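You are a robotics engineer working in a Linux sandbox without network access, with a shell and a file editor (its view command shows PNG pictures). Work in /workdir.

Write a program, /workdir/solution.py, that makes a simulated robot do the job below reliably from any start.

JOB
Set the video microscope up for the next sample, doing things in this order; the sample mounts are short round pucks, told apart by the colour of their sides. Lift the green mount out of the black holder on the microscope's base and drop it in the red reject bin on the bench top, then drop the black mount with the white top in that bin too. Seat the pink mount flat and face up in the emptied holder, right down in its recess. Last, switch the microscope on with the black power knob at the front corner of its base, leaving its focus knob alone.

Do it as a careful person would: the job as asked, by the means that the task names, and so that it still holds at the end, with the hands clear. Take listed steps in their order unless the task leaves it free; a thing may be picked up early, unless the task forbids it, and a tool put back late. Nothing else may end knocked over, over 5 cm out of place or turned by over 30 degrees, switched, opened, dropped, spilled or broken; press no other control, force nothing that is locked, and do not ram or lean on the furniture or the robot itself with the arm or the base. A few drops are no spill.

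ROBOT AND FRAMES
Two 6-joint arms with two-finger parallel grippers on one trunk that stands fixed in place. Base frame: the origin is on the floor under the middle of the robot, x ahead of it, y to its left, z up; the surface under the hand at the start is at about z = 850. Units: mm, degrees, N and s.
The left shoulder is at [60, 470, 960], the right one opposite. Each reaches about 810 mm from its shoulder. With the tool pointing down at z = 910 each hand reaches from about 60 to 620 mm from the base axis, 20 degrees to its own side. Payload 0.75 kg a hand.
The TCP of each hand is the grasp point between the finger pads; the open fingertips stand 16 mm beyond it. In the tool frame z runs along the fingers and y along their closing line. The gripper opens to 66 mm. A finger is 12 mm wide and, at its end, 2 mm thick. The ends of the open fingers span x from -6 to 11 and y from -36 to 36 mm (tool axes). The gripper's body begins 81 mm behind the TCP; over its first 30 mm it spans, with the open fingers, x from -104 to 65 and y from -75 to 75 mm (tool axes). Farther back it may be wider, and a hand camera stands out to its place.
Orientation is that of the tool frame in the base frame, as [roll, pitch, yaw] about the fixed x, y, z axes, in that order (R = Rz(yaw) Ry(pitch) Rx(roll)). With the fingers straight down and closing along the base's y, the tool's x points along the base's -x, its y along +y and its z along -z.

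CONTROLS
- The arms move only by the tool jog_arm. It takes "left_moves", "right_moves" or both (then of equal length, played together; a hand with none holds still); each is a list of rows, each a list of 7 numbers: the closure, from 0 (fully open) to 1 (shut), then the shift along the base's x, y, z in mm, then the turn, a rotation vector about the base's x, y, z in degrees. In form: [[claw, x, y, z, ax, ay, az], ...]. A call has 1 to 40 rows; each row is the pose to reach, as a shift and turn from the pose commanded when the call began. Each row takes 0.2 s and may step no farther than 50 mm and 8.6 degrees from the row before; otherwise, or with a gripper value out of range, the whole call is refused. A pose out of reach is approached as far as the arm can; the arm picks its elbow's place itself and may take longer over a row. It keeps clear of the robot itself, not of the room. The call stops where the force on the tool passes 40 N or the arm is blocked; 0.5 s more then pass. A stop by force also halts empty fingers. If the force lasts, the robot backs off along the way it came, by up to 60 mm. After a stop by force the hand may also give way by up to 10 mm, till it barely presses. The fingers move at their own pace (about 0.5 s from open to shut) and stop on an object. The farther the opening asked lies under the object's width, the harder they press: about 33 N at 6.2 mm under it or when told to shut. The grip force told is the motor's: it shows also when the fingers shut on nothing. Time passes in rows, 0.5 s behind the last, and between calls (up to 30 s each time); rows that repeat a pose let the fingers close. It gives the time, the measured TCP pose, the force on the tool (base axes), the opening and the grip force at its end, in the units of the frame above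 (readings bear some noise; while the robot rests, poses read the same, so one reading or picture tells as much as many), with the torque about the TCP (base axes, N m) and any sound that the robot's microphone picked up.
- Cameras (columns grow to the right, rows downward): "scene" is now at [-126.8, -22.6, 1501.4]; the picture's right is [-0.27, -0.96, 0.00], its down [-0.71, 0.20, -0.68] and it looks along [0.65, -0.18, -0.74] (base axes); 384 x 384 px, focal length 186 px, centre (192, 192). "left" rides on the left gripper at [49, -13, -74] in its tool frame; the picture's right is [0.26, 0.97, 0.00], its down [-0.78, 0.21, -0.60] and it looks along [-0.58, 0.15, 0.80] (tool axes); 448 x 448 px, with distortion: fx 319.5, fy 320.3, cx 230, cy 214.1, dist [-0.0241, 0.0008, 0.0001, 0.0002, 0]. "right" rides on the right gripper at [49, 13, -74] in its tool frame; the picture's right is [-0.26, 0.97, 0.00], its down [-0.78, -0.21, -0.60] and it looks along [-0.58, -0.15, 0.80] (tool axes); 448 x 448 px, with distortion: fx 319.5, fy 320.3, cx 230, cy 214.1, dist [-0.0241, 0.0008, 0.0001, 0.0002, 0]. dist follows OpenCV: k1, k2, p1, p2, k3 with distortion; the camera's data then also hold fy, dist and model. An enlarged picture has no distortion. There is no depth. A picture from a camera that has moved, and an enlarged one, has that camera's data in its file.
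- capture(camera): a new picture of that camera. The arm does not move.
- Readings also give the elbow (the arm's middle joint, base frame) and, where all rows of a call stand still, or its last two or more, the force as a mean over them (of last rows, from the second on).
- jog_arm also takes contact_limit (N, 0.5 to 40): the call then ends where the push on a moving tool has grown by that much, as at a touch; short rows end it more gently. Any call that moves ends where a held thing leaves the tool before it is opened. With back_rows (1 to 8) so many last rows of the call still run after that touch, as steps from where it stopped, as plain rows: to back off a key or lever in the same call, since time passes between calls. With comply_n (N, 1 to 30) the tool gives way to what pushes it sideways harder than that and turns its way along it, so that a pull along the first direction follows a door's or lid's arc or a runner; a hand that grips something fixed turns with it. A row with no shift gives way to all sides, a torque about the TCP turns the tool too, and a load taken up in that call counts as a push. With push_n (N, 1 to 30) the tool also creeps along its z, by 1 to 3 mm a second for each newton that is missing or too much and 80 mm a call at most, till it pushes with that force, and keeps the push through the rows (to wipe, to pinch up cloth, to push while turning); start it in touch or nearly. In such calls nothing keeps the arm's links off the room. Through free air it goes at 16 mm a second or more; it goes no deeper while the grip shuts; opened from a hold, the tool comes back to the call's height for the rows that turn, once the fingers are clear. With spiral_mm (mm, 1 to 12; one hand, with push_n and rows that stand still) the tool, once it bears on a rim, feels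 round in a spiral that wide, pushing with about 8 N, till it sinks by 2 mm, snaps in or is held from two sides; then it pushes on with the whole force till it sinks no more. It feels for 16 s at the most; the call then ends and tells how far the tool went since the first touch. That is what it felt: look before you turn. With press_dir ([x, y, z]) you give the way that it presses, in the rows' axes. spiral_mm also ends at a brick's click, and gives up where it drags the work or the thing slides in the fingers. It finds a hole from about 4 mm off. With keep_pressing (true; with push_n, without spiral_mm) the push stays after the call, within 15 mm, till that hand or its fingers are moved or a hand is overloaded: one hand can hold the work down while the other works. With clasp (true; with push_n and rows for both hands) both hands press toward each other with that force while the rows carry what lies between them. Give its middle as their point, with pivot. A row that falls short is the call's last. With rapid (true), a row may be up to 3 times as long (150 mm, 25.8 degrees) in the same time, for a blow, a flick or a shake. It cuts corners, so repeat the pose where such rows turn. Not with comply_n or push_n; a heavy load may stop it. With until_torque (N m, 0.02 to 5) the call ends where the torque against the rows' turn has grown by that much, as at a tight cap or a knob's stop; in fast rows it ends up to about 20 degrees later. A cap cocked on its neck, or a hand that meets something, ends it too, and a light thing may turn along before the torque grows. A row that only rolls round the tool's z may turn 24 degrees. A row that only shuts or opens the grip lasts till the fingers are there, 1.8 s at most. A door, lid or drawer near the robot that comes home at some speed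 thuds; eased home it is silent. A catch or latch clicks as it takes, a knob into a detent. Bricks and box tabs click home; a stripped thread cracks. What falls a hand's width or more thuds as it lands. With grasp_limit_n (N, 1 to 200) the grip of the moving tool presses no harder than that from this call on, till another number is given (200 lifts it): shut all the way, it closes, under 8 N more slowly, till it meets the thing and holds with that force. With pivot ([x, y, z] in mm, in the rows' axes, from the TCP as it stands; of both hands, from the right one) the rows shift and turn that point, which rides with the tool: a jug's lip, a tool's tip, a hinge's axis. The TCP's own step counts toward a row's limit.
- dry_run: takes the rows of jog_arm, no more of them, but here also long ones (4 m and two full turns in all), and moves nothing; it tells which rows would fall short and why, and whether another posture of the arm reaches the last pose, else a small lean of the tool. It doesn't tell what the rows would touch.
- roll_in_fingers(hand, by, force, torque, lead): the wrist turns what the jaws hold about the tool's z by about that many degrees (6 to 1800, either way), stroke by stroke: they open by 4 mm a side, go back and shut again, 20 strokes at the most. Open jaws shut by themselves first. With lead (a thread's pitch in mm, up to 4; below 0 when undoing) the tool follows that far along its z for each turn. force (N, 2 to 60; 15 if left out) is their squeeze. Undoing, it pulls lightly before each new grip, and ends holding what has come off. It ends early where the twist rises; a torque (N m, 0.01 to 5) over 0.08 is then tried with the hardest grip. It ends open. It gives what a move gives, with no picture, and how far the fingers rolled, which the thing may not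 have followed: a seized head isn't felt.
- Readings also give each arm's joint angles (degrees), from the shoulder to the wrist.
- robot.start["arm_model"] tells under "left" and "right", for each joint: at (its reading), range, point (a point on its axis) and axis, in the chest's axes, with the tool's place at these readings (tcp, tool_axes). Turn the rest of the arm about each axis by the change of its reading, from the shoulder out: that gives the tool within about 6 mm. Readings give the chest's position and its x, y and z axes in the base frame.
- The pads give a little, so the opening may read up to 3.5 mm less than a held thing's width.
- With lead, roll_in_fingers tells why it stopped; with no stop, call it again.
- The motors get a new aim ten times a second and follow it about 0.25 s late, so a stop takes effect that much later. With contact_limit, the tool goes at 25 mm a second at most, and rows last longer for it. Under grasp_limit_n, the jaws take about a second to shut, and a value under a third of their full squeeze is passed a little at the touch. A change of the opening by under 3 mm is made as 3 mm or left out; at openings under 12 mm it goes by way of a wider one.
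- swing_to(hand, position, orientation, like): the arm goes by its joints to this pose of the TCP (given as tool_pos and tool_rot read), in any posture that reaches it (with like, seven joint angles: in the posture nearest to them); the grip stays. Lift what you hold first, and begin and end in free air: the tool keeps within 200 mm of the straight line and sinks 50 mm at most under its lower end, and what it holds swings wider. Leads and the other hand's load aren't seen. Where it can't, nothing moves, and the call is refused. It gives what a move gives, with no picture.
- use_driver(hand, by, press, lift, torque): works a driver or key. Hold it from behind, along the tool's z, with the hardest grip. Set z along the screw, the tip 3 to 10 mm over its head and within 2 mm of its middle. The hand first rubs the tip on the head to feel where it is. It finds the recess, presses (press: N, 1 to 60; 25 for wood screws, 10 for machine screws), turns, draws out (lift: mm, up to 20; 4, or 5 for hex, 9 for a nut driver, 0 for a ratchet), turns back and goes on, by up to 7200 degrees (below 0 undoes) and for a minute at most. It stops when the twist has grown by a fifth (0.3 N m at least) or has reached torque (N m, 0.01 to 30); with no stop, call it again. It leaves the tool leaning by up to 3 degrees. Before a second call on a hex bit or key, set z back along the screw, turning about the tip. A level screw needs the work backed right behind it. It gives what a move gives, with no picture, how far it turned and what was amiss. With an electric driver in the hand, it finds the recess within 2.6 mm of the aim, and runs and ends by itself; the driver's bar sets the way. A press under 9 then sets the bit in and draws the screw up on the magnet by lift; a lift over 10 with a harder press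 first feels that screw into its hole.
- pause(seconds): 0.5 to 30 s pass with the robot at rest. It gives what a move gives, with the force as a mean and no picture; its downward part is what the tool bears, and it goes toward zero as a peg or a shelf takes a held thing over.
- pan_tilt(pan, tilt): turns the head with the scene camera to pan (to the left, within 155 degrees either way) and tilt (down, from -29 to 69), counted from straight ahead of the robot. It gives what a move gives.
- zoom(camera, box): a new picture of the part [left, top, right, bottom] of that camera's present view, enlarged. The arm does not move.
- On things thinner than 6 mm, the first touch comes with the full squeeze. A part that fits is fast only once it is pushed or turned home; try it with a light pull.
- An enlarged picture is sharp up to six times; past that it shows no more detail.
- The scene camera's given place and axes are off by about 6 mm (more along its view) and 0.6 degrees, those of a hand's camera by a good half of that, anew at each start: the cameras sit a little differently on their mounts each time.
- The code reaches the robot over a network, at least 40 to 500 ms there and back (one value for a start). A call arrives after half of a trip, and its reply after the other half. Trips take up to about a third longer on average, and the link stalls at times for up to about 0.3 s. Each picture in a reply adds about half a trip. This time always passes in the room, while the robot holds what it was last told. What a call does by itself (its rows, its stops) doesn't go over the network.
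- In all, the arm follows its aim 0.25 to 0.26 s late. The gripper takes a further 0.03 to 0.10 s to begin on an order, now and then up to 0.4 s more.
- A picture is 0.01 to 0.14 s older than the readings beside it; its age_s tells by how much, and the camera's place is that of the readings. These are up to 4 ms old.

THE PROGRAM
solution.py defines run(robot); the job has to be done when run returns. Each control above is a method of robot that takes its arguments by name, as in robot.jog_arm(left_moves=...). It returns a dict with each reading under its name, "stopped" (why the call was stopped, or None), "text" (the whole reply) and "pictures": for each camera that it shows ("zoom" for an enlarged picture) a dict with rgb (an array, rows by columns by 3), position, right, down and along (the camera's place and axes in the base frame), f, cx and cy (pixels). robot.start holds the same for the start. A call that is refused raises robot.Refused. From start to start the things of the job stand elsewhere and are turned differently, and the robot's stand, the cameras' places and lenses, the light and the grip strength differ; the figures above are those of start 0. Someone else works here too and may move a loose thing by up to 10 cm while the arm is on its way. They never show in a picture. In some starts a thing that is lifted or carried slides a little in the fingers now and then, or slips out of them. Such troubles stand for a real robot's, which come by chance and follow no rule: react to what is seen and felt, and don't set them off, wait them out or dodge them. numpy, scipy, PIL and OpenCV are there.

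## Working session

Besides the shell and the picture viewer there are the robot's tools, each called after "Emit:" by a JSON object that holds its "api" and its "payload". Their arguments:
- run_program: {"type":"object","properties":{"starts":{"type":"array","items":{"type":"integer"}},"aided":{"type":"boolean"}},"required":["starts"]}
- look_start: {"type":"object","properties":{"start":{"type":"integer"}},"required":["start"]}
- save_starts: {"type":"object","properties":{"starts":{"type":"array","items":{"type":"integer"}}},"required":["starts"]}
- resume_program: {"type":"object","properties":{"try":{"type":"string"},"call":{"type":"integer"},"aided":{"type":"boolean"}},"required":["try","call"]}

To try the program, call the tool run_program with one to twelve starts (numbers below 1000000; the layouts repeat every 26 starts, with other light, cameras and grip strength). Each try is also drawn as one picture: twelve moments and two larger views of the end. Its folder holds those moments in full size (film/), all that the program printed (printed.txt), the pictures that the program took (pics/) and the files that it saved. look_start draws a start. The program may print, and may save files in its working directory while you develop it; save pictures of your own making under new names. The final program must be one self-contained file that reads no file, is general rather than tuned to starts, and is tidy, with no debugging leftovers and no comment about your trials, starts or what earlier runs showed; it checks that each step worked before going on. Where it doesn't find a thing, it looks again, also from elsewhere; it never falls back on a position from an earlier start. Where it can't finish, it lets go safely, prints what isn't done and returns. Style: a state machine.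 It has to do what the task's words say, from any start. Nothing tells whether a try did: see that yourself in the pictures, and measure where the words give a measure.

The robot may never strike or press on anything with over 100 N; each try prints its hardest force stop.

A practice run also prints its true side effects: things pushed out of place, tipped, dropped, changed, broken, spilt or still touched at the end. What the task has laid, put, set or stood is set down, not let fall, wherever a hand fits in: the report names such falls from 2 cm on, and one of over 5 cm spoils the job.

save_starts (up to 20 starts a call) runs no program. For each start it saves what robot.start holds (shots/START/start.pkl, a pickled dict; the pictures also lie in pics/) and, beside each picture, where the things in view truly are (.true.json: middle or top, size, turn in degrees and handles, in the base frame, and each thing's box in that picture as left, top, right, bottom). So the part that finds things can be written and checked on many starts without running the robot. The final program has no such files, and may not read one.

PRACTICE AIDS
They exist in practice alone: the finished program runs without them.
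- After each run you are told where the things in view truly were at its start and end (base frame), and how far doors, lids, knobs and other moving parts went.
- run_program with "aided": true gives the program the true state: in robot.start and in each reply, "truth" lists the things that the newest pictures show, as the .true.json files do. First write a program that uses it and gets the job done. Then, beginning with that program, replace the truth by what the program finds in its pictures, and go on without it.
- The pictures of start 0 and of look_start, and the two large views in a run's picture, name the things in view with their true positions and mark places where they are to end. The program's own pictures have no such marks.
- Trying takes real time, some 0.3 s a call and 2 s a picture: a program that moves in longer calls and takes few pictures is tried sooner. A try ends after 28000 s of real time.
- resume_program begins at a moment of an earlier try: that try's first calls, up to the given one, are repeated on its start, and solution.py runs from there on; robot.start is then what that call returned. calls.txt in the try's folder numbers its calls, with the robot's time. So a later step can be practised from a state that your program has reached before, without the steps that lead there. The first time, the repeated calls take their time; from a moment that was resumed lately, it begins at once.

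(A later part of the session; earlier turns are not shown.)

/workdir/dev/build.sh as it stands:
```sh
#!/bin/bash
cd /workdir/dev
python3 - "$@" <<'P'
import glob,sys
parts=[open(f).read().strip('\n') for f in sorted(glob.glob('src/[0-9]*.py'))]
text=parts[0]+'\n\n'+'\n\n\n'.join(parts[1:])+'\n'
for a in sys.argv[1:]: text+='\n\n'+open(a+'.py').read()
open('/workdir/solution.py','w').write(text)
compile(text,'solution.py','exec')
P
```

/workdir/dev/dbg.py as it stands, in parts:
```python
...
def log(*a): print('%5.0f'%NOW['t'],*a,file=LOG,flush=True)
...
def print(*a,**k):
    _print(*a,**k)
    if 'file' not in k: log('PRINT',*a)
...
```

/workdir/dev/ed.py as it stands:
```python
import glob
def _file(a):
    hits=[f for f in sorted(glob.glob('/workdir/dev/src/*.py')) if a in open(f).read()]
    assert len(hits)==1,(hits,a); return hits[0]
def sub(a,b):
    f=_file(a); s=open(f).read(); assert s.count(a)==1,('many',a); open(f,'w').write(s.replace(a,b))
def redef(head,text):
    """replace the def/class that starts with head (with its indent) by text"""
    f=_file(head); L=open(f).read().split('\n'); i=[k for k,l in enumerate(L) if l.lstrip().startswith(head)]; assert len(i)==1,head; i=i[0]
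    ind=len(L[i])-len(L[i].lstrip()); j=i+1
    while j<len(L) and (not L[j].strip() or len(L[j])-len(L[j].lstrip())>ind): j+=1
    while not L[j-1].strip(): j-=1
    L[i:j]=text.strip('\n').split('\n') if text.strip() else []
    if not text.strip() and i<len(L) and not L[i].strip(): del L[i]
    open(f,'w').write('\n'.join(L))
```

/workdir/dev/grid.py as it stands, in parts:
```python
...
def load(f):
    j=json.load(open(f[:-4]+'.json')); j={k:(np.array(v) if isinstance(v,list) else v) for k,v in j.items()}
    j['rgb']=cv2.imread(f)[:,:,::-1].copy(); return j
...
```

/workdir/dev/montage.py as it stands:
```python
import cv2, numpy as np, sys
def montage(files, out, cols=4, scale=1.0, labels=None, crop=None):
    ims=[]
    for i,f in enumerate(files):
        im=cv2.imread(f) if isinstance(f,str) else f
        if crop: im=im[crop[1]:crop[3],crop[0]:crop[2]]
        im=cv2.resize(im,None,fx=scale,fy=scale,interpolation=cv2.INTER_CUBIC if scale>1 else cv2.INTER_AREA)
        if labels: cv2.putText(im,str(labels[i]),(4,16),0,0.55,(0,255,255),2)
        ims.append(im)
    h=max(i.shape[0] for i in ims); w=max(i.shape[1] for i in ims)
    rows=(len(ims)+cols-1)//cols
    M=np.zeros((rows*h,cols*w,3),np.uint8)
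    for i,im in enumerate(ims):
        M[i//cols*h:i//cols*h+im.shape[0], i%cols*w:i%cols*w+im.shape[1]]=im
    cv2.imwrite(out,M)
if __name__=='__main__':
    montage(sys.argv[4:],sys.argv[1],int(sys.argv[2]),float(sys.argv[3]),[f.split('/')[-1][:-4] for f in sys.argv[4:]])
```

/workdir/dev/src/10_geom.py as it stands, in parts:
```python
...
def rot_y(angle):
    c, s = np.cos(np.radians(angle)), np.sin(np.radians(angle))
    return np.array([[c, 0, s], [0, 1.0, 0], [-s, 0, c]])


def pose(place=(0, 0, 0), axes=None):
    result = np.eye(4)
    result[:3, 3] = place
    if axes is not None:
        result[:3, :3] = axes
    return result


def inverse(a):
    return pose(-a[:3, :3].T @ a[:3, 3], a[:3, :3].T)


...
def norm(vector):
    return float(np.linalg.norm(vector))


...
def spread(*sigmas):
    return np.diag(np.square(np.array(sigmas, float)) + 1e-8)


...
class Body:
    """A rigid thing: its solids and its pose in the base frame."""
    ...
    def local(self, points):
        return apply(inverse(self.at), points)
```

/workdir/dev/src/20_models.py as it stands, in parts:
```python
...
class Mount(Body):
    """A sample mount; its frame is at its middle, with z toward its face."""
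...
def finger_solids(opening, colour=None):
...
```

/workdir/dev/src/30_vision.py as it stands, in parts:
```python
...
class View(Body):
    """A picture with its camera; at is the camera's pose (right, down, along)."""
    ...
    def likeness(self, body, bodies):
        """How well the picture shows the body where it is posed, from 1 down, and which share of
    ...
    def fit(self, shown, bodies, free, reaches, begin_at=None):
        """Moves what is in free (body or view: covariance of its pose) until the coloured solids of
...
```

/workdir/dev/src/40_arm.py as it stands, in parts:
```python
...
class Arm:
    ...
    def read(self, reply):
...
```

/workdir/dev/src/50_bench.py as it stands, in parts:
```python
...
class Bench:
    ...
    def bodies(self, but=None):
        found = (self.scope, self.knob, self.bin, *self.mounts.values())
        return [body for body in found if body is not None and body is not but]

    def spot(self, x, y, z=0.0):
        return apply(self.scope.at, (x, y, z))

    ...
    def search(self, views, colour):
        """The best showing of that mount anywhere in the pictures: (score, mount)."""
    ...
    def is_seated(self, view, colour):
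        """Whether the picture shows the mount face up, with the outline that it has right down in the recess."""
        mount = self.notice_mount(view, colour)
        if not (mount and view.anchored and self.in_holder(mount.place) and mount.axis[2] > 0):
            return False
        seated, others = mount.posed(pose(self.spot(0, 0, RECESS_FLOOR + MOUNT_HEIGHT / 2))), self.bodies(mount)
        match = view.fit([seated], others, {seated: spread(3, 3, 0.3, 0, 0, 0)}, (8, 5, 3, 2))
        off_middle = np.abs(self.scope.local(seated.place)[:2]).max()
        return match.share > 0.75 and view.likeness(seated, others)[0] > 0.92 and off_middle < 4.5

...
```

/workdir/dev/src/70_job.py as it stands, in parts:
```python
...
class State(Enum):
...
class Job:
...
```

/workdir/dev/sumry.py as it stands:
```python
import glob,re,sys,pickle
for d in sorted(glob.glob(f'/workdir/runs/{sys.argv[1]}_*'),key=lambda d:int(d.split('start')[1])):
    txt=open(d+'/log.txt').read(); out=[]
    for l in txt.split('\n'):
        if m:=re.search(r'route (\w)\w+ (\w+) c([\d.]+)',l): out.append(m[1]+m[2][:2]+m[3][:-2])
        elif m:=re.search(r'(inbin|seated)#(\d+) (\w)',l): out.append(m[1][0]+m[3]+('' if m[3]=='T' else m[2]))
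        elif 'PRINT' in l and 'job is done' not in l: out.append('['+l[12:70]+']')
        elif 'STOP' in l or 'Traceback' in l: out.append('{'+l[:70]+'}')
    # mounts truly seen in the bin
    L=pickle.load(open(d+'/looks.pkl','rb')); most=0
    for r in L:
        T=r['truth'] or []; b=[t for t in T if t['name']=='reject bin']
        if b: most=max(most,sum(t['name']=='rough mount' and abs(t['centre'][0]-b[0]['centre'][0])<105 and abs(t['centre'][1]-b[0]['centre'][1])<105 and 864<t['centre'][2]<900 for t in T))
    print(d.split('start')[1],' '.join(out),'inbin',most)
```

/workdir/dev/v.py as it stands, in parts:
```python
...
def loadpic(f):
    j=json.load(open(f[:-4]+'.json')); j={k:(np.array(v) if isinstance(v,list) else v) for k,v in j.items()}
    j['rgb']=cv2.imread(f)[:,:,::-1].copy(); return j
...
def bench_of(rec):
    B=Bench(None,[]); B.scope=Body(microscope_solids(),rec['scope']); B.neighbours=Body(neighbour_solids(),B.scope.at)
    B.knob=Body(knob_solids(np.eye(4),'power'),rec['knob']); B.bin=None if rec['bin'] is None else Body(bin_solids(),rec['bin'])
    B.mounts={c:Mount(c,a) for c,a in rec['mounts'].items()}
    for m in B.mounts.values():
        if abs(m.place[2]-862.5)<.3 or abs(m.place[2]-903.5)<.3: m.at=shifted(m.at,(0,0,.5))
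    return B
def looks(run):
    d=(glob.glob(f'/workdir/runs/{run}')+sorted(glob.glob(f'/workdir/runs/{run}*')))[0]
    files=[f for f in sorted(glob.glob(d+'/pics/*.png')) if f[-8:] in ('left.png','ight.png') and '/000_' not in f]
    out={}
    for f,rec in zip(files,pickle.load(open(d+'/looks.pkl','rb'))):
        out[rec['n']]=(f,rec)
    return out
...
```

```bash
cd /workdir/dev; cat t23.py | head -30; cat > t41.py <<'P'
exec(open('/workdir/dev/v.py').read())
import re
rows=[]
for d in sorted(glob.glob('/workdir/runs/01[5-9]_*')+glob.glob('/workdir/runs/02*')):
    try: L=open(d+'/log.txt').read(); R={r['n']:r for r in pickle.load(open(d+'/looks.pkl','rb'))}
    except Exception: continue
    for n,res in re.findall(r'seated#(\d+) (\w+)',L):
        r=R[int(n)]; v=View(loadpic(glob.glob(f'{d}/pics/{int(n):03d}_{r["side"]}.png')[0])); v.at=r['at']
        v.riders=[Body(finger_solids(r['opening']),inverse(r['camera']))]
        B=bench_of(r); m=Mount('pink',pose(B.spot(0,0,54))); B.mounts.pop('pink',None); others=B.bodies()
        out=[]
        for dz,tl in ((0,0),(6,0),(3,9)):
            m=Mount('pink',pose(B.spot(0,0,54-dz),rot_y(tl)))
            mt=v.fit([m],others,{m:spread(3,3,.3,0,0,0)},(8,5,3,2)); out.append('%.2f/%.2f %s'%(mt.share,v.likeness(m,others)[0],B.scope.local(m.place)[:2]))
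        print(d[-11:],n,res,' | '.join(out))
P
python3 t41.py | awk '{print}' | cut -c1-120 | tail -50
```

```text
exec(open('/workdir/dev/v.py').read())
ims=[]; lab=[]
for a in sys.argv[1:]:
    run,ns=a.split(':'); L=looks(run)
    for n in ns.split(','):
        v,B,h=view_of(*L[int(n)]); ims.append(draw(v,[b for b in B.bodies() if b is not B.scope],.62,gamma=.7)); lab.append(run[-2:]+':'+n)
montage(ims,'m.png',4,labels=lab)Traceback (most recent call last):
  File "/workdir/dev/t41.py", line 8, in <module>
    r=R[int(n)]; v=View(loadpic(glob.glob(f'{d}/pics/{int(n):03d}_{r["side"]}.png')[0])); v.at=r['at']
                                ~~~~~~~~~~~~~~~~~~~~~~~~~~~~~~~~~~~~~~~~~~~~~~~~~~~^^^
IndexError: list index out of range
```

```bash
cd /workdir/dev; sed -n '/^def looks/,$p' v.py | head -30; sed -i 's/^        r=R\[int(n)\].*$/        v,B,h=view_of(*looks(d.split("\/")[-1])[int(n)])/; /v.riders=/d; s/B=bench_of(r); //' t41.py; python3 t41.py | cut -c1-120 | tail -50
```

```text
def looks(run):
    d=(glob.glob(f'/workdir/runs/{run}')+sorted(glob.glob(f'/workdir/runs/{run}*')))[0]
    files=[f for f in sorted(glob.glob(d+'/pics/*.png')) if f[-8:] in ('left.png','ight.png') and '/000_' not in f]
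    out={}
    for f,rec in zip(files,pickle.load(open(d+'/looks.pkl','rb'))):
        out[rec['n']]=(f,rec)
    return out
def view_of(f,rec):
    v=View(loadpic(f)); v.at=rec['at']; v.riders=[Body(finger_solids(rec['opening']),inverse(rec['camera']))]
    held=None
    if rec['held']:
        held=Mount(rec['held'][0],rec['at']@inverse(rec['camera'])@rec['held'][1])
    return v,bench_of(rec),held
def show(run,ns,cols=4,s=1.0):
    L=looks(run); ims=[]
    for n in ns:
        v,B,held=view_of(*L[n]); ims.append(draw(v,B.bodies()+[held]*bool(held),s))
    montage(ims,'/workdir/dev/m.png',cols,labels=ns)
015_start11 228 True 0.86/0.98 [-0.  -1.2] | 0.51/0.81 [-2.  -1.8] | 0.41/0.86 [-0. -1.]
015_start13 140 True 0.86/0.97 [-1.2  0.6] | 0.54/0.80 [-2.1  2.1] | 0.26/0.85 [-1.4  1.2]
015_start15 138 True 1.00/0.99 [-2.2 -2.8] | 0.52/0.82 [-2.2 -2.7] | 0.41/0.87 [-0.9 -0.5]
015_start20 172 True 0.88/0.99 [-1.7  1.3] | 0.54/0.79 [-2.8  1. ] | 0.56/0.86 [-1.8  1.3]
015_start21 180 True 0.98/0.98 [-1.9  0.1] | 0.51/0.80 [-1.9  0.1] | 0.55/0.88 [-1.9  0.1]
015_start22 203 True 1.00/0.98 [-1.4 -1.1] | 0.53/0.80 [-1.8 -1. ] | 0.56/0.89 [-1.  -1.1]
015_start23 135 True 0.95/0.99 [-0.6 -1.3] | 0.48/0.82 [-0.7 -1.4] | 0.43/0.87 [0.2 0.3]
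015_start24 145 True 0.98/0.98 [-0.2 -2.4] | 0.51/0.82 [-0.2 -2.4] | 0.30/0.87 [0.8 0.1]
015_start25 165 True 0.88/0.99 [-0.5 -0.4] | 0.50/0.82 [-0.4 -0.4] | 0.46/0.87 [0.2 0.1]
/015_start3 141 True 0.95/0.99 [-0.3 -2.4] | 0.46/0.82 [-0.3 -2.6] | 0.38/0.87 [ 0.5 -0.8]
/015_start7 134 True 0.97/0.94 [-2.2  0.3] | 0.52/0.79 [-2.2  0.5] | 0.31/0.86 [-2.2  1.1]
/016_start0 174 True 0.95/0.99 [-0.6 -1.7] | 0.51/0.81 [-0.7 -2.3] | 0.29/0.87 [0.4 1. ]
/016_start1 214 True 0.93/0.99 [-2.3 -1. ] | 0.51/0.81 [-2.9 -0.9] | 0.59/0.85 [-2.  -1.1]
016_start12 213 True 0.98/0.95 [-1.5  0.2] | 0.53/0.78 [-1.9  0.1] | 0.56/0.89 [-0.2  0.8]
/016_start2 261 True 1.00/0.98 [-1.8  1.8] | 0.48/0.79 [-1.7  1.6] | 0.27/0.85 [-0.8 -0.5]
/016_start4 168 True 0.95/0.99 [-2.3  1.1] | 0.55/0.82 [-2.5  1.1] | 0.56/0.87 [-2.3  1.1]
/016_start6 177 True 0.98/0.97 [-1.5  1.1] | 0.50/0.82 [-1.5  1.2] | 0.33/0.87 [-0.3 -2.3]
/016_start9 175 True 0.88/0.98 [0.8 0.1] | 0.51/0.79 [-0.1  0.2] | 0.59/0.92 [-0.1  0.1]
017_start29 133 True 1.00/0.98 [-0.1 -1.6] | 0.50/0.79 [-0.3 -1.9] | 0.30/0.86 [ 0.6 -0.1]
017_start31 201 True 0.93/0.97 [-1.5 -2.4] | 0.50/0.80 [-1.8 -2.4] | 0.54/0.88 [-1.6 -2.4]
017_start33 142 True 0.95/0.98 [ 0.9 -1.7] | 0.49/0.81 [ 0.7 -2. ] | 0.36/0.86 [2.1 0.3]
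017_start34 176 True 0.82/0.98 [-0.4  0.6] | 0.50/0.80 [-0.3  0.4] | 0.32/0.85 [ 0.1 -0.8]
017_start36 183 True 0.88/0.96 [-2.5 -0.8] | 0.49/0.80 [-2.7 -0.7] | 0.56/0.86 [-2.8 -0.8]
017_start37 213 True 0.81/0.97 [-0.9 -0.1] | 0.37/0.78 [-0.7 -0. ] | 0.44/0.87 [-1.   0.1]
017_start40 197 True 1.00/0.98 [0.4 0.2] | 0.56/0.83 [-1.2  0.2] | 0.59/0.86 [-0.3  0.2]
017_start51 140 True 0.87/0.97 [-1.3 -1.2] | 0.48/0.81 [-1.2 -1.2] | 0.39/0.86 [-0.3 -0.5]
018_start45 225 True 0.98/0.97 [-2.4 -1.6] | 0.54/0.82 [-3.7 -2. ] | 0.67/0.87 [-2.5 -1.9]
018_start71 221 True 1.00/0.97 [-1.  -1.2] | 0.50/0.80 [-2.1 -0. ] | 0.29/0.84 [-1.1 -0.8]
019_start26 154 True 0.98/0.99 [ 0.1 -1.3] | 0.54/0.81 [ 0.1 -1.4] | 0.38/0.88 [1.1 2. ]
019_start27 140 True 0.93/0.99 [-1.7 -1.1] | 0.47/0.79 [-1.8 -1.4] | 0.35/0.86 [-0.5  1.1]
019_start28 143 True 0.95/0.99 [0.1 1.8] | 0.47/0.81 [-0.  2.] | 0.33/0.86 [ 1.9 -1.9]
019_start30 138 True 0.88/0.98 [-1.   0.1] | 0.49/0.81 [-1.2  0.1] | 0.76/0.94 [-1.7  0.1]
019_start32 184 True 0.93/0.97 [-0.8  1.1] | 0.50/0.79 [-0.8  1.3] | 0.36/0.86 [ 0.7 -2.8]
019_start35 156 True 0.93/0.96 [-1.5  1.3] | 0.54/0.78 [-2.5  1.4] | 0.56/0.87 [-2.5  1.3]
019_start38 181 True 0.95/0.98 [-1.6 -1.8] | 0.51/0.79 [-1.8 -1.7] | 0.54/0.89 [-1.8 -1.7]
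019_start39 167 True 1.00/0.98 [-3.2  1.2] | 0.55/0.83 [-4.2  1.3] | 0.64/0.87 [-4.1  1.2]
019_start41 147 False 0.82/0.91 [-1.9 -1.3] | 0.48/0.83 [-1.8 -1.1] | 0.37/0.87 [-0.4  1.1]
019_start41 150 True 0.89/0.93 [-0.6  0.6] | 0.56/0.85 [-0.2  0.9] | 0.37/0.86 [-1.1 -0.3]
019_start42 143 True 1.00/0.97 [-2.4 -0.9] | 0.51/0.78 [-2.9 -1.1] | 0.46/0.89 [-1.  -0.3]
019_start43 142 True 0.97/0.98 [-1.6  0.1] | 0.50/0.80 [-1.4  0.2] | 0.45/0.88 [-0.4  1.1]
019_start44 154 True 0.95/0.95 [-0.7 -0.3] | 0.50/0.75 [-1.4 -1.6] | 0.46/0.85 [-0.6  1.2]
```

```bash
cd /workdir/dev; python3 - <<'P'
from ed import *
sub("view.likeness(seated, others)[0] > 0.92","view.likeness(seated, others)[0] > 0.89")
P
cat > inj2.py <<'P'
# ---- makes the program turn the pink mount face down first (development only) ----
FLIP={'on':True}
_face=Bench.notice_face
def notice_face(self,view,mount):
    before=mount.at
    if FLIP['on'] and mount.colour=='pink':
        real=has_colour
        globals()['has_colour']=lambda c,x:~real(c,x) if x.shape[:2]!=(1,24) else np.full(x.shape[:2],not real(c,x).mean()>0.85)
        try: _face(self,view,mount)
        finally: globals()['has_colour']=real
    else: _face(self,view,mount)
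Bench.notice_face=notice_face
_sd=Job.set_down
def set_down(self):
    up=self.colour=='pink' and self.route.goal=='bench' and self.route.face_up is True
    r=_sd(self)
    if up and FLIP['on']:
        FLIP['on']=False; log('INJECT now truly face down'); self.bench.mounts.pop('pink',None); self.plans=0
        return State.LOOK
    return r
Job.set_down=set_down
P
grep -n "def has_colour" -A28 src/30_vision.py; ./build.sh dbg inj2
```

```text
5:def has_colour(colour, rgb, loosely=False):
6-    """Tests white-balanced pixels (the bench is about 1) for a colour; loosely allows for gloss and shade."""
7-    r, g, b = rgb[..., 0], rgb[..., 1], rgb[..., 2]
8-    most, least = np.maximum(np.maximum(r, g), b), np.minimum(np.minimum(r, g), b)
9-    if colour == "black":
10-        return (most < (0.56 if loosely else 0.33)) & (most - least < 0.07 + 0.02 * loosely)
11-    if colour == "white":
12-        return (least > (0.5 if loosely else 0.72)) & (most - least < 0.14)
13-    if colour == "green":
14-        if loosely:
15-            return (g > 1.15 * r + 0.015) & (g > 1.06 * b + 0.01)
16-        return (g > 1.35 * r + 0.03) & (g > 1.15 * b + 0.02)
17-    if colour == "pink":
18-        if loosely:
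19-            return (r > 1.1 * g + 0.02) & (b > g + 0.07 * (r - g)) & (b < r) & (r > 0.12)
20-        return (r > 1.17 * g + 0.02) & (b > g + 0.12 * (r - g) + 0.008) & (b < r) & (r > 0.2)
21-    if colour == "red":
22-        return (r > (1.25 if loosely else 1.5) * g + 0.04) & (np.abs(g - b) < 0.12 * (r - g) + 0.015) & (r > 0.13)
23-    if colour == "blue":
24-        return (b > (1.3 if loosely else 1.7) * r + 0.05) & (b > (1.3 if loosely else 1.6) * g + 0.03)
25-    raise ValueError(colour)
26-
27-
28-class View(Body):
29-    """A picture with its camera; at is the camera's pose (right, down, along)."""
30-
31-    def __init__(self, picture):
32-        axes = np.column_stack([picture["right"], picture["down"], picture["along"]])
33-        super().__init__([], pose(picture["position"], Rotation.from_matrix(axes).as_matrix()))
```

Emit:
{"api": "run_program", "payload": {"starts": [52,55,58,63], "aided": true}}

```text
start 52: the program ran to its end; ended at 328 s after 165 calls; force stops 0; side effects: none; picture: runs/020_start52/film.png
truly, at the start (base frame, mm): rough mount middle [590.0, -20.0, 904.0], turned 0.0 degrees; micrograph bench reject bin top [409.0, -351.0, 853.0], turned 175.0 degrees; rough mount middle [310.0, -61.0, 863.0], turned 145.0 degrees; polished mount middle [361.0, -188.0, 863.0], turned -54.0 degrees; video microscope stage top [590.0, -20.0, 891.0], turned -90.0 degrees; video microscope power switch middle [490.0, 50.0, 896.0], turned to 0.0 degrees (shut 0.0, open 90.0); polished mount middle [380.0, 150.0, 863.0], turned 0.0 degrees; video microscope capture button middle [490.0, -190.0, 892.0], slid to -0.0 (shut 0.0, open 5.0); reject bin middle [410.0, -341.0, 900.0], turned 175.0 degrees; polisher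 speed dial middle [455.0, 305.0, 951.0], turned to 0.0 degrees (shut 0.0, open 120.0); video microscope focus dial middle [590.0, -140.0, 896.0], turned to 0.0 degrees (shut 0.0, open 120.0); housing dryer heat dial middle [470.0, -515.0, 951.0], turned to 0.0 degrees (shut 0.0, open 120.0)
truly, at the end (base frame, mm): rough mount middle [449.0, -331.0, 866.0], turned -83.0 degrees; micrograph bench reject bin top [409.0, -351.0, 853.0], turned 175.0 degrees; rough mount middle [383.0, -379.0, 866.0], turned 110.0 degrees; polished mount middle [338.0, -113.0, 869.0], turned -131.0 degrees; video microscope stage top [590.0, -20.0, 891.0], turned -90.0 degrees; video microscope power switch middle [490.0, 50.0, 896.0], turned to 0.0 degrees (shut 0.0, open 90.0); housing dryer heat dial middle [470.0, -515.0, 951.0], turned to 0.0 degrees (shut 0.0, open 120.0); housing dryer lid middle [590.0, -650.0, 991.0], turned to -0.0 degrees (shut 0.0, open 85.0); polisher speed dial middle [455.0, 305.0, 951.0], turned to 0.0 degrees (shut 0.0, open 120.0); reject bin middle [410.0, -341.0, 900.0], turned 175.0 degrees; polisher wheel middle [620.0, 430.0, 949.0], turned to 0.0 degrees (shut 0.0, open 360.0)
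truly, parts that move: video microscope power switch turns from 0 (shut) to 90 (open) degrees: 0 at the start, 0 to 0 on the way, 0 at the end; video microscope capture button slides from 0 (shut) to 5 (open) mm: -0 at the start, -0 to -0 on the way, -0 at the end; polisher speed dial turns from 0 (shut) to 120 (open) degrees: 0 at the start, 0 to 0 on the way, 0 at the end; video microscope focus dial turns from 0 (shut) to 120 (open) degrees: 0 at the start, 0 to 0 on the way, 0 at the end; housing dryer heat dial turns from 0 (shut) to 120 (open) degrees: 0 at the start, 0 to 0 on the way, 0 at the end; polisher wheel turns from 0 (shut) to 360 (open) degrees: 0 at the start, 0 to 0 on the way, 0 at the end; housing dryer lid turns from 0 (shut) to 85 (open) degrees: -0 at the start, -0 to -0 on the way, -0 at the end; micrograph bench left drawer slides from 0 (shut) to 340 (open) mm: 0 at the start, 0 to 0 on the way, 0 at the end
PLAN: no arm finds room to take the pink mount
PLAN: no arm finds room to take the pink mount
PLAN: no arm finds room to take the pink mount
PLAN: no arm finds room to take the pink mount
PLAN: no arm finds room to take the pink mount
Not done: the pink mount is not seated in the holder; the microscope is not switched on.

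start 55: the program ran to its end; ended at 302 s after 202 calls; force stops 0; side effects: puck on the floor; puck was dropped, not set down; picture: runs/020_start55/film.png
truly, at the start (base frame, mm): rough mount middle [590.0, 280.0, 904.0], turned 0.0 degrees; rough mount middle [368.0, 106.0, 863.0], turned -173.0 degrees; polished mount middle [308.0, -28.0, 863.0], turned 156.0 degrees; video microscope stage top [590.0, 280.0, 891.0], turned -90.0 degrees; video microscope power switch middle [490.0, 350.0, 896.0], turned to 0.0 degrees (shut 0.0, open 90.0); polished mount middle [380.0, 450.0, 863.0], turned 0.0 degrees; polisher speed dial middle [455.0, 605.0, 951.0], turned to 0.0 degrees (shut 0.0, open 120.0); housing dryer lid middle [590.0, -350.0, 991.0], turned to -0.0 degrees (shut 0.0, open 85.0); housing dryer heat dial middle [470.0, -215.0, 951.0], turned to 0.0 degrees (shut 0.0, open 120.0)
truly, at the end (base frame, mm): rough mount middle [409.0, 3.0, 866.0], turned 106.0 degrees; rough mount middle [479.0, -124.0, 866.0], turned -111.0 degrees; polished mount middle [252.0, 120.0, 19.0], turned -35.0 degrees; video microscope stage top [590.0, 280.0, 891.0], turned -90.0 degrees; video microscope power switch middle [490.0, 350.0, 896.0], turned to 0.0 degrees (shut 0.0, open 90.0); polisher speed dial middle [455.0, 605.0, 951.0], turned to 0.0 degrees (shut 0.0, open 120.0); polished mount middle [380.0, 450.0, 863.0], turned 0.0 degrees; housing dryer lid middle [590.0, -350.0, 991.0], turned to -0.0 degrees (shut 0.0, open 85.0); polisher wheel middle [620.0, 730.0, 949.0], turned to 0.0 degrees (shut 0.0, open 360.0)
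truly, parts that move: video microscope power switch turns from 0 (shut) to 90 (open) degrees: 0 at the start, 0 to 0 on the way, 0 at the end; polisher speed dial turns from 0 (shut) to 120 (open) degrees: 0 at the start, 0 to 0 on the way, 0 at the end; housing dryer lid turns from 0 (shut) to 85 (open) degrees: -0 at the start, -0 to -0 on the way, -0 at the end; housing dryer heat dial turns from 0 (shut) to 120 (open) degrees: 0 at the start, 0 to 0 on the way, 0 at the end; polisher wheel turns from 0 (shut) to 360 (open) degrees: 0 at the start, 0 to 0 on the way, 0 at the end; video microscope capture button slides from 0 (shut) to 5 (open) mm: -0 at the start, -0 to -0 on the way, -0 at the end; video microscope focus dial turns from 0 (shut) to 120 (open) degrees: 0 at the start, 0 to 0 on the way, 0 at the end; micrograph bench left drawer slides from 0 (shut) to 340 (open) mm: 0 at the start, 0 to 0 on the way, 0 at the end
PLAN: no arm finds room to take the pink mount
SET_DOWN: no place to set the pink mount down
SET_DOWN: no place to set the pink mount down
SET_DOWN: no place to set the pink mount down
SEAT: the left arm cannot reach there
GIVE_UP: no place to set the pink mount down
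Not done: the pink mount is not seated in the holder; the microscope is not switched on.

start 58: the program ran to its end; ended at 508 s after 260 calls; force stops 1, the hardest at 40 N; side effects: none; picture: runs/020_start58/film.png
truly, at the start (base frame, mm): rough mount middle [590.0, 180.0, 904.0], turned 0.0 degrees; micrograph bench reject bin top [470.0, -180.0, 853.0], turned 90.0 degrees; rough mount middle [403.0, 80.0, 863.0], turned 93.0 degrees; polished mount middle [383.0, -42.0, 863.0], turned -176.0 degrees; video microscope stage top [590.0, 180.0, 891.0], turned -90.0 degrees; video microscope power switch middle [490.0, 250.0, 896.0], turned to 0.0 degrees (shut 0.0, open 90.0); housing dryer heat dial middle [470.0, -315.0, 951.0], turned to 0.0 degrees (shut 0.0, open 120.0); polished mount middle [380.0, 350.0, 863.0], turned 0.0 degrees; housing dryer lid middle [590.0, -450.0, 991.0], turned to -0.0 degrees (shut 0.0, open 85.0); polisher speed dial middle [455.0, 505.0, 951.0], turned to 0.0 degrees (shut 0.0, open 120.0); reject bin middle [480.0, -180.0, 900.0], turned 90.0 degrees; video microscope focus dial middle [590.0, 60.0, 896.0], turned to 0.0 degrees (shut 0.0, open 120.0)
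truly, at the end (base frame, mm): rough mount middle [469.0, -177.0, 866.0], turned 108.0 degrees; micrograph bench reject bin top [470.0, -180.0, 853.0], turned 90.0 degrees; polished mount middle [588.0, 181.0, 904.0], turned 76.0 degrees; video microscope stage top [590.0, 180.0, 891.0], turned -90.0 degrees; video microscope power switch middle [490.0, 250.0, 896.0], turned to 90.0 degrees (shut 0.0, open 90.0); polisher speed dial middle [455.0, 505.0, 951.0], turned to 0.0 degrees (shut 0.0, open 120.0); housing dryer lid middle [590.0, -450.0, 991.0], turned to -0.0 degrees (shut 0.0, open 85.0); housing dryer heat dial middle [470.0, -315.0, 951.0], turned to 0.0 degrees (shut 0.0, open 120.0); polished mount middle [380.0, 350.0, 863.0], turned 0.0 degrees; polisher wheel middle [620.0, 630.0, 949.0], turned to 0.0 degrees (shut 0.0, open 360.0)
truly, parts that move: video microscope power switch turns from 0 (shut) to 90 (open) degrees: 0 at the start, 0 to 90 on the way, 90 at the end; housing dryer heat dial turns from 0 (shut) to 120 (open) degrees: 0 at the start, 0 to 0 on the way, 0 at the end; housing dryer lid turns from 0 (shut) to 85 (open) degrees: -0 at the start, -0 to -0 on the way, -0 at the end; polisher speed dial turns from 0 (shut) to 120 (open) degrees: 0 at the start, 0 to 0 on the way, 0 at the end; video microscope focus dial turns from 0 (shut) to 120 (open) degrees: 0 at the start, 0 to 0 on the way, 0 at the end; polisher wheel turns from 0 (shut) to 360 (open) degrees: 0 at the start, 0 to 0 on the way, 0 at the end; video microscope capture button slides from 0 (shut) to 5 (open) mm: -0 at the start, -0 to -0 on the way, -0 at the end; micrograph bench left drawer slides from 0 (shut) to 340 (open) mm: 0 at the start, 0 to 0 on the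 way, 0 at the end
SET_DOWN: the left arm was stopped: stopped in row 3 (left hand): the force on the tool passed its limit at 40 N (the readings are from after the stop); the commanded pose is now the measured one
The job is done.

start 63: the program ran to its end; ended at 620 s after 414 calls; force stops 0; side effects: none; picture: runs/020_start63/film.png
truly, at the start (base frame, mm): rough mount middle [740.0, 230.0, 904.0], turned 0.0 degrees; rough mount middle [522.0, 179.0, 863.0], turned -83.0 degrees; polished mount middle [477.0, -68.0, 863.0], turned -111.0 degrees; video microscope stage top [740.0, 230.0, 891.0], turned -90.0 degrees; video microscope power switch middle [640.0, 300.0, 896.0], turned to 0.0 degrees (shut 0.0, open 90.0); polished mount middle [530.0, 400.0, 863.0], turned 0.0 degrees
truly, at the end (base frame, mm): rough mount middle [729.0, -118.0, 866.0], turned -94.0 degrees; polished mount middle [488.0, 11.0, 868.0], turned 89.0 degrees; video microscope stage top [740.0, 230.0, 891.0], turned -90.0 degrees; video microscope power switch middle [640.0, 300.0, 896.0], turned to 0.0 degrees (shut 0.0, open 90.0); polisher speed dial middle [605.0, 555.0, 951.0], turned to 0.0 degrees (shut 0.0, open 120.0); polished mount middle [530.0, 400.0, 863.0], turned 0.0 degrees
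truly, parts that move: video microscope power switch turns from 0 (shut) to 90 (open) degrees: 0 at the start, 0 to 0 on the way, 0 at the end; polisher speed dial turns from 0 (shut) to 120 (open) degrees: 0 at the start, 0 to 0 on the way, 0 at the end; video microscope capture button slides from 0 (shut) to 5 (open) mm: -0 at the start, -0 to -0 on the way, -0 at the end; video microscope focus dial turns from 0 (shut) to 120 (open) degrees: 0 at the start, 0 to 0 on the way, 0 at the end; micrograph bench left drawer slides from 0 (shut) to 340 (open) mm: 0 at the start, 0 to 0 on the way, 0 at the end; housing dryer heat dial turns from 0 (shut) to 120 (open) degrees: 0 at the start, 0 to 0 on the way, 0 at the end; housing dryer lid turns from 0 (shut) to 85 (open) degrees: -0 at the start, -0 to -0 on the way, -0 at the end
The black mount was let go in the bin and lies nowhere else, though it is not seen there.
PLAN: no arm finds room to take the pink mount
PLAN: no arm finds room to take the pink mount
PLAN: no arm finds room to take the pink mount
PLAN: no arm finds room to take the pink mount
PLAN: no arm finds room to take the pink mount
Not done: the pink mount is not seated in the holder; the microscope is not switched on.
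```

```bash
cd /workdir/runs; python3 ../dev/sumry.py 020; f(){ awk '/step 2/{f=1} f' $1/log.txt | sed 's/dq \[[^]]*\]//; s/corr \[[^]]*\]//; s/ real [0-9]*//' | cut -c1-130 | grep -v "bin#\|  open"; }; f 020_start55 | head -90
```

```text
52 rbi10 iT rbi5 iT rbe6 [PLAN: no arm finds room to take the pink mount] [PLAN: no arm finds room to take the pink mount] [PLAN: no arm finds room to take the pink mount] [PLAN: no arm finds room to take the pink mount] [PLAN: no arm finds room to take the pink mount] [Not done: the pink mount is not seated in the holder; the ] inbin 2
55 lbi11 iT lbi7 iT lbe5 lho11 [PLAN: no arm finds room to take the pink mount] lho11 [SET_DOWN: no place to set the pink mount down] [SET_DOWN: no place to set the pink mount down] [SET_DOWN: no place to set the pink mount down] [SEAT: the left arm cannot reach there] [GIVE_UP: no place to set the pink mount down] [Not done: the pink mount is not seated in the holder; the ] inbin 2
58 lbe16 rbi7 iT rbi7 iT lbe5 lbe24 {  347   STOP jog_arm stopped in row 3 (left hand): the force on the to} [SET_DOWN: the left arm was stopped: stopped in row 3 (left] lho10 sT inbin 2
63 lbe24 rbi13 iT lbe17 rbi12 iF161 iF164 iF167 [The black mount was let go in the bin and lies nowhere els] lbe7 lho12 [PLAN: no arm finds room to take the pink mount] lho13 [PLAN: no arm finds room to take the pink mount] lho12 [PLAN: no arm finds room to take the pink mount] lho13 [PLAN: no arm finds room to take the pink mount] lho12 [PLAN: no arm finds room to take the pink mount] [Not done: the pink mount is not seated in the holder; the ] inbin 2
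  158 == LOOK call 102 step 2
  164   mv l 543mm -> [ 288.8  558.8 1185.5] az20 t1 err [-1.2 -1.2  5.5]  F [-6, -4, -10] w49.9
  164    mount#105 pink pink [316.  -29.5 863. ] z-1.000
  164 == PLAN call 105 step 2
  164 == PICK call 106 step 2
  164    route left bench c5.1 az-3 t50 58.0 [313.  -29.3 874.6]
  175   mv l 638mm -> [243.8 -23.8 931.3] az-2 t50 err [-0.4  2.1 -1.1]  F [1, 18, 0] w58.0
  176   look#110 l anch True  
  176    mount#111 pink pink [311.4 -29.  862.6] z-1.000
  179   mv l 59mm -> [288.5 -25.8 894. ] az-2 t50 err [0.3 1.7 0.7]  F [-4, 16, 4] w58.0
  180   look#114 l anch False  
  180    mount#114 pink pink [314.1 -29.1 862.1] z-1.000
  183   mv l 33mm -> [312.9 -30.5 871.9] az-3 t50 err [ 0.2 -1.9 -1.7]  F [-3, 13, 4] w58.0
  184   mv l 4mm -> [312.5 -26.1 872.4] az-3 t50 err [-0.1  2.5 -1.3]  F [5, -21, -7] w58.0
  184   mv l 4mm -> [313.  -28.9 875.2] az-4 t50 err [ 0.3 -0.2  1.6]  F [-3, 19, 2] w58.0
  186   look#119 l anch False  
  186    mount#119 pink pink [315.  -29.2 862. ] z1.000
  189   mv l 12mm -> [311.2 -29.4 887. ] az-3 t49 err [-2.1 -0.1 -2.2]  F [-1, -4, -10] w36.1
  190   mv l 5mm -> [313.6 -30.1 891.1] az-4 t50 err [ 0.4 -0.8  2. ]  F [-1, 3, -8] w36.1
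  191   mv l 26mm -> [305.9 -31.2 916.4] az-4 t51 err [ 0.3 -2.3  0.8]  F [3, -8, -8] w36.1
  191 == CARRY call 123 step 2
  192   look#125 l anch False  held 0.93 [ 8.8 -0.2  9.9] tilt 0.8 at [-289.6 -308.2   53.5]
  192 == SET_DOWN call 125 step 2
  195   mv l 73mm -> [304.9 -31.8 989.9] az-4 t50 err [-0.9 -0.5 -2.6]  F [1, -1, -9] w36.1
  203   mv l 254mm -> [ 344.   218.4 1000.5] az-109 t39 err [0.8 0.6 8. ]  F [4, -8, -4] w35.9
  205   mv l 91mm -> [342.5 216.8 909.6] az-109 t40 err [-0.7 -1.1 -2.9]  F [2, -2, 6] w35.9
  206   look#131 l anch False  held 0.84 [ 7.7 -0.1 10.5] tilt 90.0 at [-253.   -47.3   55.7]
  208   mv l 23mm -> [346.1 224.4 887.2] az-110 t40 err [0.7 0.1 1.2]  F [0, -3, 6] w35.9
  209   look#134 l anch False  held 0.85 [ 7.6  0.1 11. ] tilt 90.3 at [-249.1  -39.5   33.4]
  211   mv l 15mm -> [346.  224.2 871.7] az-110 t40 err [0.8 0.1 0.7]  F [-2, 1, 9] w35.9
  212   look#137 l anch False  held 0.84 [ 7.5  0.1 11.4] tilt 89.9 at [-249.2  -39.8   17.5]
  218   mv l 88mm -> [325.2 171.2 938.7] az-110 t40 err [-1.3  1.  -2.2]  F [-6, 16, -1] w57.7
  219   look#141 l anch False  
  219    mount#141 pink pink [349.9 239.5 863. ] z1.000
  219 == PLAN call 141 step 2
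  219 == PICK call 141 step 2
  219    route left holder c11.2 az51 t60 58.0 [347.3 236.  874.6]
  227   mv l 34mm -> [298.7 173.8 919.2] az52 t59 err [-0.1 -1.2 -0.4]  F [-5, 16, 2] w57.7
  228   look#145 l anch True  
  228    mount#146 blue blue [390.6 440.3 862.7] z1.000
  228    mount#146 pink pink [354.2 239.7 863. ] z1.000
  231   mv l 60mm -> [335.7 213.4 893.7] az52 t60 err [ 0.1 -3.   4. ]  F [4, -15, -6] w57.7
  232   mv l 6mm -> [335.  217.  888.5] az52 t60 err [-0.5  0.7 -1.3]  F [0, -3, 7] w57.7
  233   look#150 l anch False  
  233    mount#150 pink pink [353.2 239.  863. ] z1.000
  236   mv l 28mm -> [351.2 235.8 874.8] az52 t60 err [ 0.4 -0.2  0.1]  F [0, -2, 6] w57.7
  237   look#153 l anch False  
  237    mount#153 pink pink [478.3 534.7 863. ] z1.000
  240   mv l 88mm -> [303.1 176.6 918.1] az51 t60 err [ 0.3  1.6 -2.1]  F [-3, 16, 2] w57.7
  240 == PLAN call 154 step 2
  240 PRINT PLAN: no arm finds room to take the pink mount
  240 == RECOVER call 155 step 2
  247 == LOOK call 159 step 2
  252   mv l 466mm -> [ 289.5  558.7 1183.1] az20 t1 err [-0.5 -1.3  3.1]  F [-8, -5, -13] w57.7
  252    mount#162 pink None
  252    scan scope [599.8 274.4 850. ] ['blue [390.6 440.3 862.7] z1.000', 'pink [353.6 240.5 863. ] z1.000']
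  252 == PLAN call 165 step 2
  252 == PICK call 165 step 2
  252    route left holder c11.2 az52 t60 58.0 [351.2 237.4 874.6]
  260   mv l 466mm -> [303.4 176.7 917.7] az52 t59 err [ 0.2  0.7 -1.9]  F [-4, 16, 2] w57.7
  261   look#169 l anch True  
  261    mount#170 blue blue [390.  438.6 862.5] z1.000
  261    mount#170 pink pink [355.8 241.6 863.1] z1.000
  264   mv l 58mm -> [336.9 216.3 892. ] az52 t60 err [-0.5 -1.7  2.3]  F [4, -14, -6] w57.7
  265   mv l 5mm -> [338.6 219.1 888.4] az52 t60 err [ 1.3  1.1 -1.3]  F [-2, 2, 4] w57.7
  266   mv l 4mm -> [336.6 216.3 890.4] az51 t60 err [-0.8 -1.7  0.7]  F [6, -12, -8] w57.7
  267   look#175 l anch False  
  267    mount#175 pink pink [355.4 240.6 863. ] z1.000
  270   mv l 32mm -> [354.  237.2 874.7] az52 t60 err [ 1.1 -0.3  0. ]  F [0, -3, 6] w57.7
  271   look#178 l anch False  
  271    mount#178 pink pink [355.6 240.4 863.2] z1.000
  274   mv l 15mm -> [354.6 238.6 889.2] az52 t61 err [0.1 0.2 0.9]  F [1, 2, -10] w38.2
  276   mv l 23mm -> [347.8 233.3 910.8] az52 t60 err [-1.3  1.7 -2.5]  F [2, 2, -11] w38.2
  276 == CARRY call 181 step 2
  277   look#183 l anch True  held 0.68 [ 6.2 -1.1  3.4] tilt 39.1 at [-251.1  -44.2   53.8]
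  277 == SEAT call 183 step 2
  279   mv l 50mm -> [321.  199.  936.4] az52 t60 err [-0.3  0.4  0.4]  F [-4, 15, 1] w38.2
  279 == SET_DOWN call 184 step 2
  279 PRINT SET_DOWN: no place to set the pink mount down
  279 == RECOVER call 185 step 2
  283   mv l 24mm -> [310.3 184.4 952.4] az52 t60 err [-0.1 -0.5  0.9]  F [-3, 13, 1] w35.6
  283 == CARRY call 187 step 2
  284   look#189 l anch True  held 0.79 [10.4 -1.  -0.7] tilt 78.7 at [-291.7  -97.9   92.9]
  284 == SEAT call 189 step 2
  286   mv l 49mm -> [284.8 150.  975.5] az53 t60 err [ 1.1  0.4 -1.2]  F [-3, 18, -1] w35.6
  286 == SET_DOWN call 190 step 2
  286 PRINT SET_DOWN: no place to set the pink mount down
  286 == RECOVER call 191 step 2
  289   mv l 23mm -> [274.3 135.8 990.1] az53 t60 err [ 0.2 -0.3 -0.4]  F [-3, 19, 0] w35.6
  289 == SET_DOWN call 193 step 2
```

```bash
cd /workdir/dev; f(){ awk '/step 2/{f=1} f' ../runs/$1/log.txt | sed 's/corr \[[^]]*\]//; s/ real [0-9]*//' | cut -c1-100 | grep "mount#\|route\|held\|PRINT\|STOP\|scan\|INJ" | grep -v "blue blue"| head -$2; }; f 020_start52 16; echo; f 020_start63 18; echo; f 020_start58 24;  python3 t23.py 020_start55:141,145,150,153
```

```text
  209    mount#100 pink pink [ 361.8 -183.8  863. ] z-1.000
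  209    route right bench c6.0 az-47 t50 58.0 [ 359.8 -181.7  874.6]
  223    mount#106 pink pink [ 359.1 -182.8  862.7] z-1.000
  230    mount#109 pink pink [ 361.2 -185.3  862.4] z-1.000
  234    mount#112 pink pink [ 361.2 -185.5  862.4] z1.000
  242   look#117 r anch False  held 0.97 [ 6.5 -0.2  7.3] tilt 0.3 at [-236.1 -162.1   54. ]
  257   look#122 r anch False  held 0.93 [ 6.  -0.4  8.6] tilt 89.9 at [-254.1  -95.4   60.2]
  263   look#126 r anch False  held 0.94 [ 5.5 -0.5 10.4] tilt 90.6 at [-248.9 -100.6   30.8]
  267   look#129 r anch False  held 0.97 [ 6.1 -0.5  8.2] tilt 89.6 at [-249.8  -98.8   20.1]
  274    mount#133 pink pink [ 337.4 -110.2  870.1] z-0.007
  274 PRINT PLAN: no arm finds room to take the pink mount
  290    mount#141 pink pink [ 337.5 -108.9  870. ] z-0.007
  290 PRINT PLAN: no arm finds room to take the pink mount
  300    mount#148 pink pink [ 337.6 -109.   870. ] z-0.007
  300 PRINT PLAN: no arm finds room to take the pink mount
  310    mount#155 pink pink [ 337.6 -109.   870. ] z-0.007

  276    mount#173 pink pink [467.6 -63.8 863. ] z-1.000
  276    route left bench c7.3 az-21 t50 58.0 [464.8 -62.7 874.6]
  297    mount#179 pink pink [467.6 -65.5 862.9] z-1.000
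  301    mount#182 pink pink [468.  -65.7 862.9] z-1.000
  304    mount#185 pink pink [467.5 -65.5 863. ] z1.000
  310   look#190 l anch False  held 0.96 [6.7 0.  9.1] tilt 0.4 at [-266.1 -296.    54.4]
  320   look#194 l anch False  held 0.85 [ 6.7 -0.   9.3] tilt 88.7 at [-254.4  -45.8   63.8]
  323   look#197 l anch False  held 0.92 [6.6 0.  9.5] tilt 90.0 at [-251.   -38.1   30.9]
  326   look#200 l anch False  held 0.92 [6.5 0.  9.6] tilt 90.3 at [-250.3  -40.1   17.7]
  332    mount#204 pink pink [478.  194.7 863. ] z1.000
  332    route left holder c12.8 az42 t60 58.0 [475.1 192.1 874.6]
  341    mount#209 pink pink [475.6 192.  868.4] z-0.000
  346    mount#213 pink pink [476.4 191.3 868.1] z-0.000
  350    mount#216 pink pink [476.8 192.5 867.9] z-0.000
  354    mount#219 pink pink [477.1 192.6 867.9] z0.000
  360   look#224 l anch True  held 0.92 [ 6.  -0.   4.1] tilt 89.6 at [-254.3  -46.    55.3]
  369   look#229 l anch True  held 0.92 [ 6.1 -0.1  4.1] tilt 90.3 at [-258.2 -278.6   55.5]
  373   look#233 l anch False  held 0.91 [ 6.  -0.1  4.1] tilt 89.7 at [-248.8 -279.5   34.5]

  287    mount#140 pink pink [381.4 -42.6 863. ] z-1.000
  287    route left bench c5.4 az-10 t50 58.0 [378.4 -42.1 874.6]
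  301    mount#146 pink pink [379.4 -43.9 862.5] z-1.000
  307    mount#149 pink pink [439.7 -79.  862.6] z1.000
  310    route left bench c24.3 az-83 t30 52 [440.8 -78.4 873.2]
  323    mount#156 pink pink [442.3 -79.8 862.3] z-1.000
  330    mount#160 pink pink [441.6 -78.7 862.4] z-1.000
  334    mount#163 pink pink [441.6 -79.  861.8] z-1.000
  344   look#170 l anch False  held 0.97 [4.2 0.1 9.7] tilt 179.6 at [-146.8 -254.1   51.5]
  347   STOP jog_arm stopped in row 3 (left hand): the force on the tool passed its limit at 40 N (t
  347 PRINT SET_DOWN: the left arm was stopped: stopped in row 3 (left hand): the force on the tool 
  351   look#176 l anch False  held 0.97 [4.2 0.1 9.6] tilt 179.2 at [-149.2 -240.9   70.4]
  358   look#180 l anch False  held 0.95 [ 6.   0.1 12.3] tilt 179.0 at [-249.4  -95.4   64. ]
  364   look#184 l anch False  held 0.90 [ 6.1  0.2 12.2] tilt 179.7 at [-249.7 -100.4   27. ]
  368   look#187 l anch False  held 0.90 [ 6.  -0.2 12.4] tilt 179.5 at [-248.5 -101.3   13.3]
  374    mount#191 pink pink [338.7  75.8 862.8] z-1.000
  374 INJECT now truly face down
  381    scan scope [588.1 177.5 850. ] ['blue [379.7 347.5 863. ] z1.000', 'pink [339.7  76.6 863. 
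  381    route left holder c10.8 az20 t60 58.0 [336.   75.2 874.7]
  392    mount#201 pink pink [335.   74.6 862.6] z1.000
  400    mount#206 pink pink [338.3  75.1 861.6] z1.000
  404    mount#209 pink pink [339.1  75.4 861.6] z1.000
  412   look#214 l anch True  held 0.94 [8.6 0.1 7.9] tilt 0.4 at [-256.4 -104.5   51.6]
  432   look#220 l anch True  held 0.94 [ 8.7 -0.   7.9] tilt 1.1 at [-18.4  74.3 111.9]
```

View /workdir/dev/m.png

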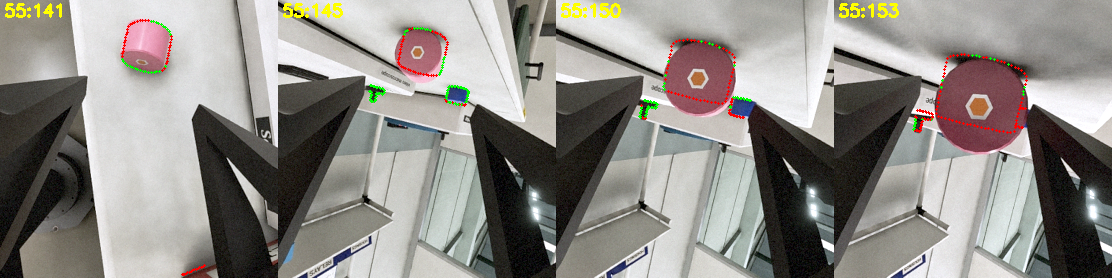

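```bash
cd /workdir/dev; sed 's/corr \[[^]]*\]//; s/ real [0-9]*//' ../runs/020_start58/log.txt | awk '$1>=334 && $1<=352' | cut -c1-170; grep -n "def likeness" -A32 src/30_vision.py; grep -h "mv " ../runs/01[89]_*/log.txt | python3 -c "
import sys,re,numpy as np
F=np.array([np.linalg.norm(eval(re.search(r'F (\[[^]]*\])',l).group(1))) for l in sys.stdin]); print(len(F),np.percentile(F,[50,90,99,99.9,100]))"
```

```text
  334   look#163 l anch False  
  334    mount#163 pink pink [441.6 -79.  861.8] z-1.000
  336   open l 0 -> 35.7
  338   mv l 10mm -> [438.6 -78.8 882. ] az-83 t30 err [-1.6 -0.2 -4.4] dq [0.04, 0.14, 0.53, 0.35, -0.35, -0.44] F [-1, 1, -8] w35.7
  339   mv l 11mm -> [441.  -79.9 892.4] az-82 t30 err [ 0.8 -1.3  6. ] dq [0.03, 0.01, -1.04, -0.16, 0.57, 0.15] F [19, -24, -2] w35.7
  341   mv l 4mm -> [441.1 -78.5 888.8] az-82 t30 err [1.  0.1 2.4] dq [-0.0, -0.05, -0.36, -0.3, 0.22, 0.22] F [-10, 12, -6] w35.7
  342   mv l 23mm -> [440.6 -75.4 911.6] az-82 t30 err [ 1.  -1.7 -3.5] dq [0.12, 0.74, -0.78, -0.37, -0.11, 0.08] F [16, -22, -4] w35.7
  342 == CARRY call 168 step 2
  344   look#170 l anch False  held 0.97 [4.2 0.1 9.7] tilt 179.6 at [-146.8 -254.1   51.5]
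  344 == SET_DOWN call 170 step 2
  347   STOP jog_arm stopped in row 3 (left hand): the force on the tool passed its limit at 40 N (the readings are from after the stop); the commanded pose is now the me
  347   mv l 12mm -> [439.9 -71.4 923.2] az-82 t30 err [ 27.9 -37.1 -38.8] dq [0.19, 14.96, -20.1, -0.73, 4.39, 1.69] F [-21, 28, -5] w35.7
  347 PRINT SET_DOWN: the left arm was stopped: stopped in row 3 (left hand): the force on the tool passed its limit at 40 N (the readings are from after the stop); the c
  347 == RECOVER call 172 step 2
  350   mv l 12mm -> [438.3 -62.4 930.8] az-82 t29 err [ -0.2  -0.8 -14.7] dq [0.08, 1.72, -0.84, -0.17, 0.4, 0.28] F [24, -29, 0] w35.7
  350 == CARRY call 174 step 2
  351   look#176 l anch False  held 0.97 [4.2 0.1 9.6] tilt 179.2 at [-149.2 -240.9   70.4]
  351 == SET_DOWN call 176 step 2
165:    def likeness(self, body, bodies):
166-        """How well the picture shows the body where it is posed, from 1 down, and which share of
167-        the body is in sight."""
168-        pixels, front, own, covered = self.render(body, bodies)
169-        colours = self.colours_at(pixels[None])[0]
170-        inside = np.all((pixels >= 0) & (pixels <= self.size - 1), axis=1)
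171-        main, seen = body.solids[0].colour, own & inside
172-        spill = (inside & ~own & (front != main) & has_colour(main, colours)).sum()
173-        scores = []
174-        for colour in set(front[seen]):
175-            part = seen & (front == colour)
176-            if colour == main or part.sum() > 0.2 * seen.sum():
177-                scores.append((part & has_colour(colour, colours, loosely=True)).sum()
178-                              / (part.sum() + spill * (colour == main)))
179-        return min(scores, default=0.0) * (main in front[seen]), seen.sum() / max(covered.sum(), 1)
180-
181-    def centre_on(self, body, bodies, patch):
182-        """Slides the body on its level until its main colour lies on the patch."""
183-        for _ in range(2):
184-            pixels, front, own, _ = self.render(body, bodies)
185-            shown = own & (front == body.solids[0].colour) & np.all((pixels >= 0) & (pixels < self.size), axis=1)
186-            if shown.any():
187-                pixel = self.project(body.place) + patch.mean(axis=0) - pixels[shown].mean(axis=0)
188-                place = self.on_level(pixel, body.place[2])
189-                if place is not None:
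190-                    body.at = pose(place, body.at[:3, :3])
191-
192-    def turned_onto(self, body, span=9.0):
193-        """The camera's pose, turned by up to span so that the body's outline fits the picture best."""
194-        tilts, rolls = np.linspace(-span, span, 25), np.linspace(-span, span, 7)
195-        turns = Rotation.from_rotvec(box(tilts, tilts, rolls), degrees=True).as_matrix()
196-        scores = np.zeros(len(turns))
197-        for solid in body.solids:
1010 [14.98331477 24.92988363 31.18435299 33.52584066 33.83784863]
```

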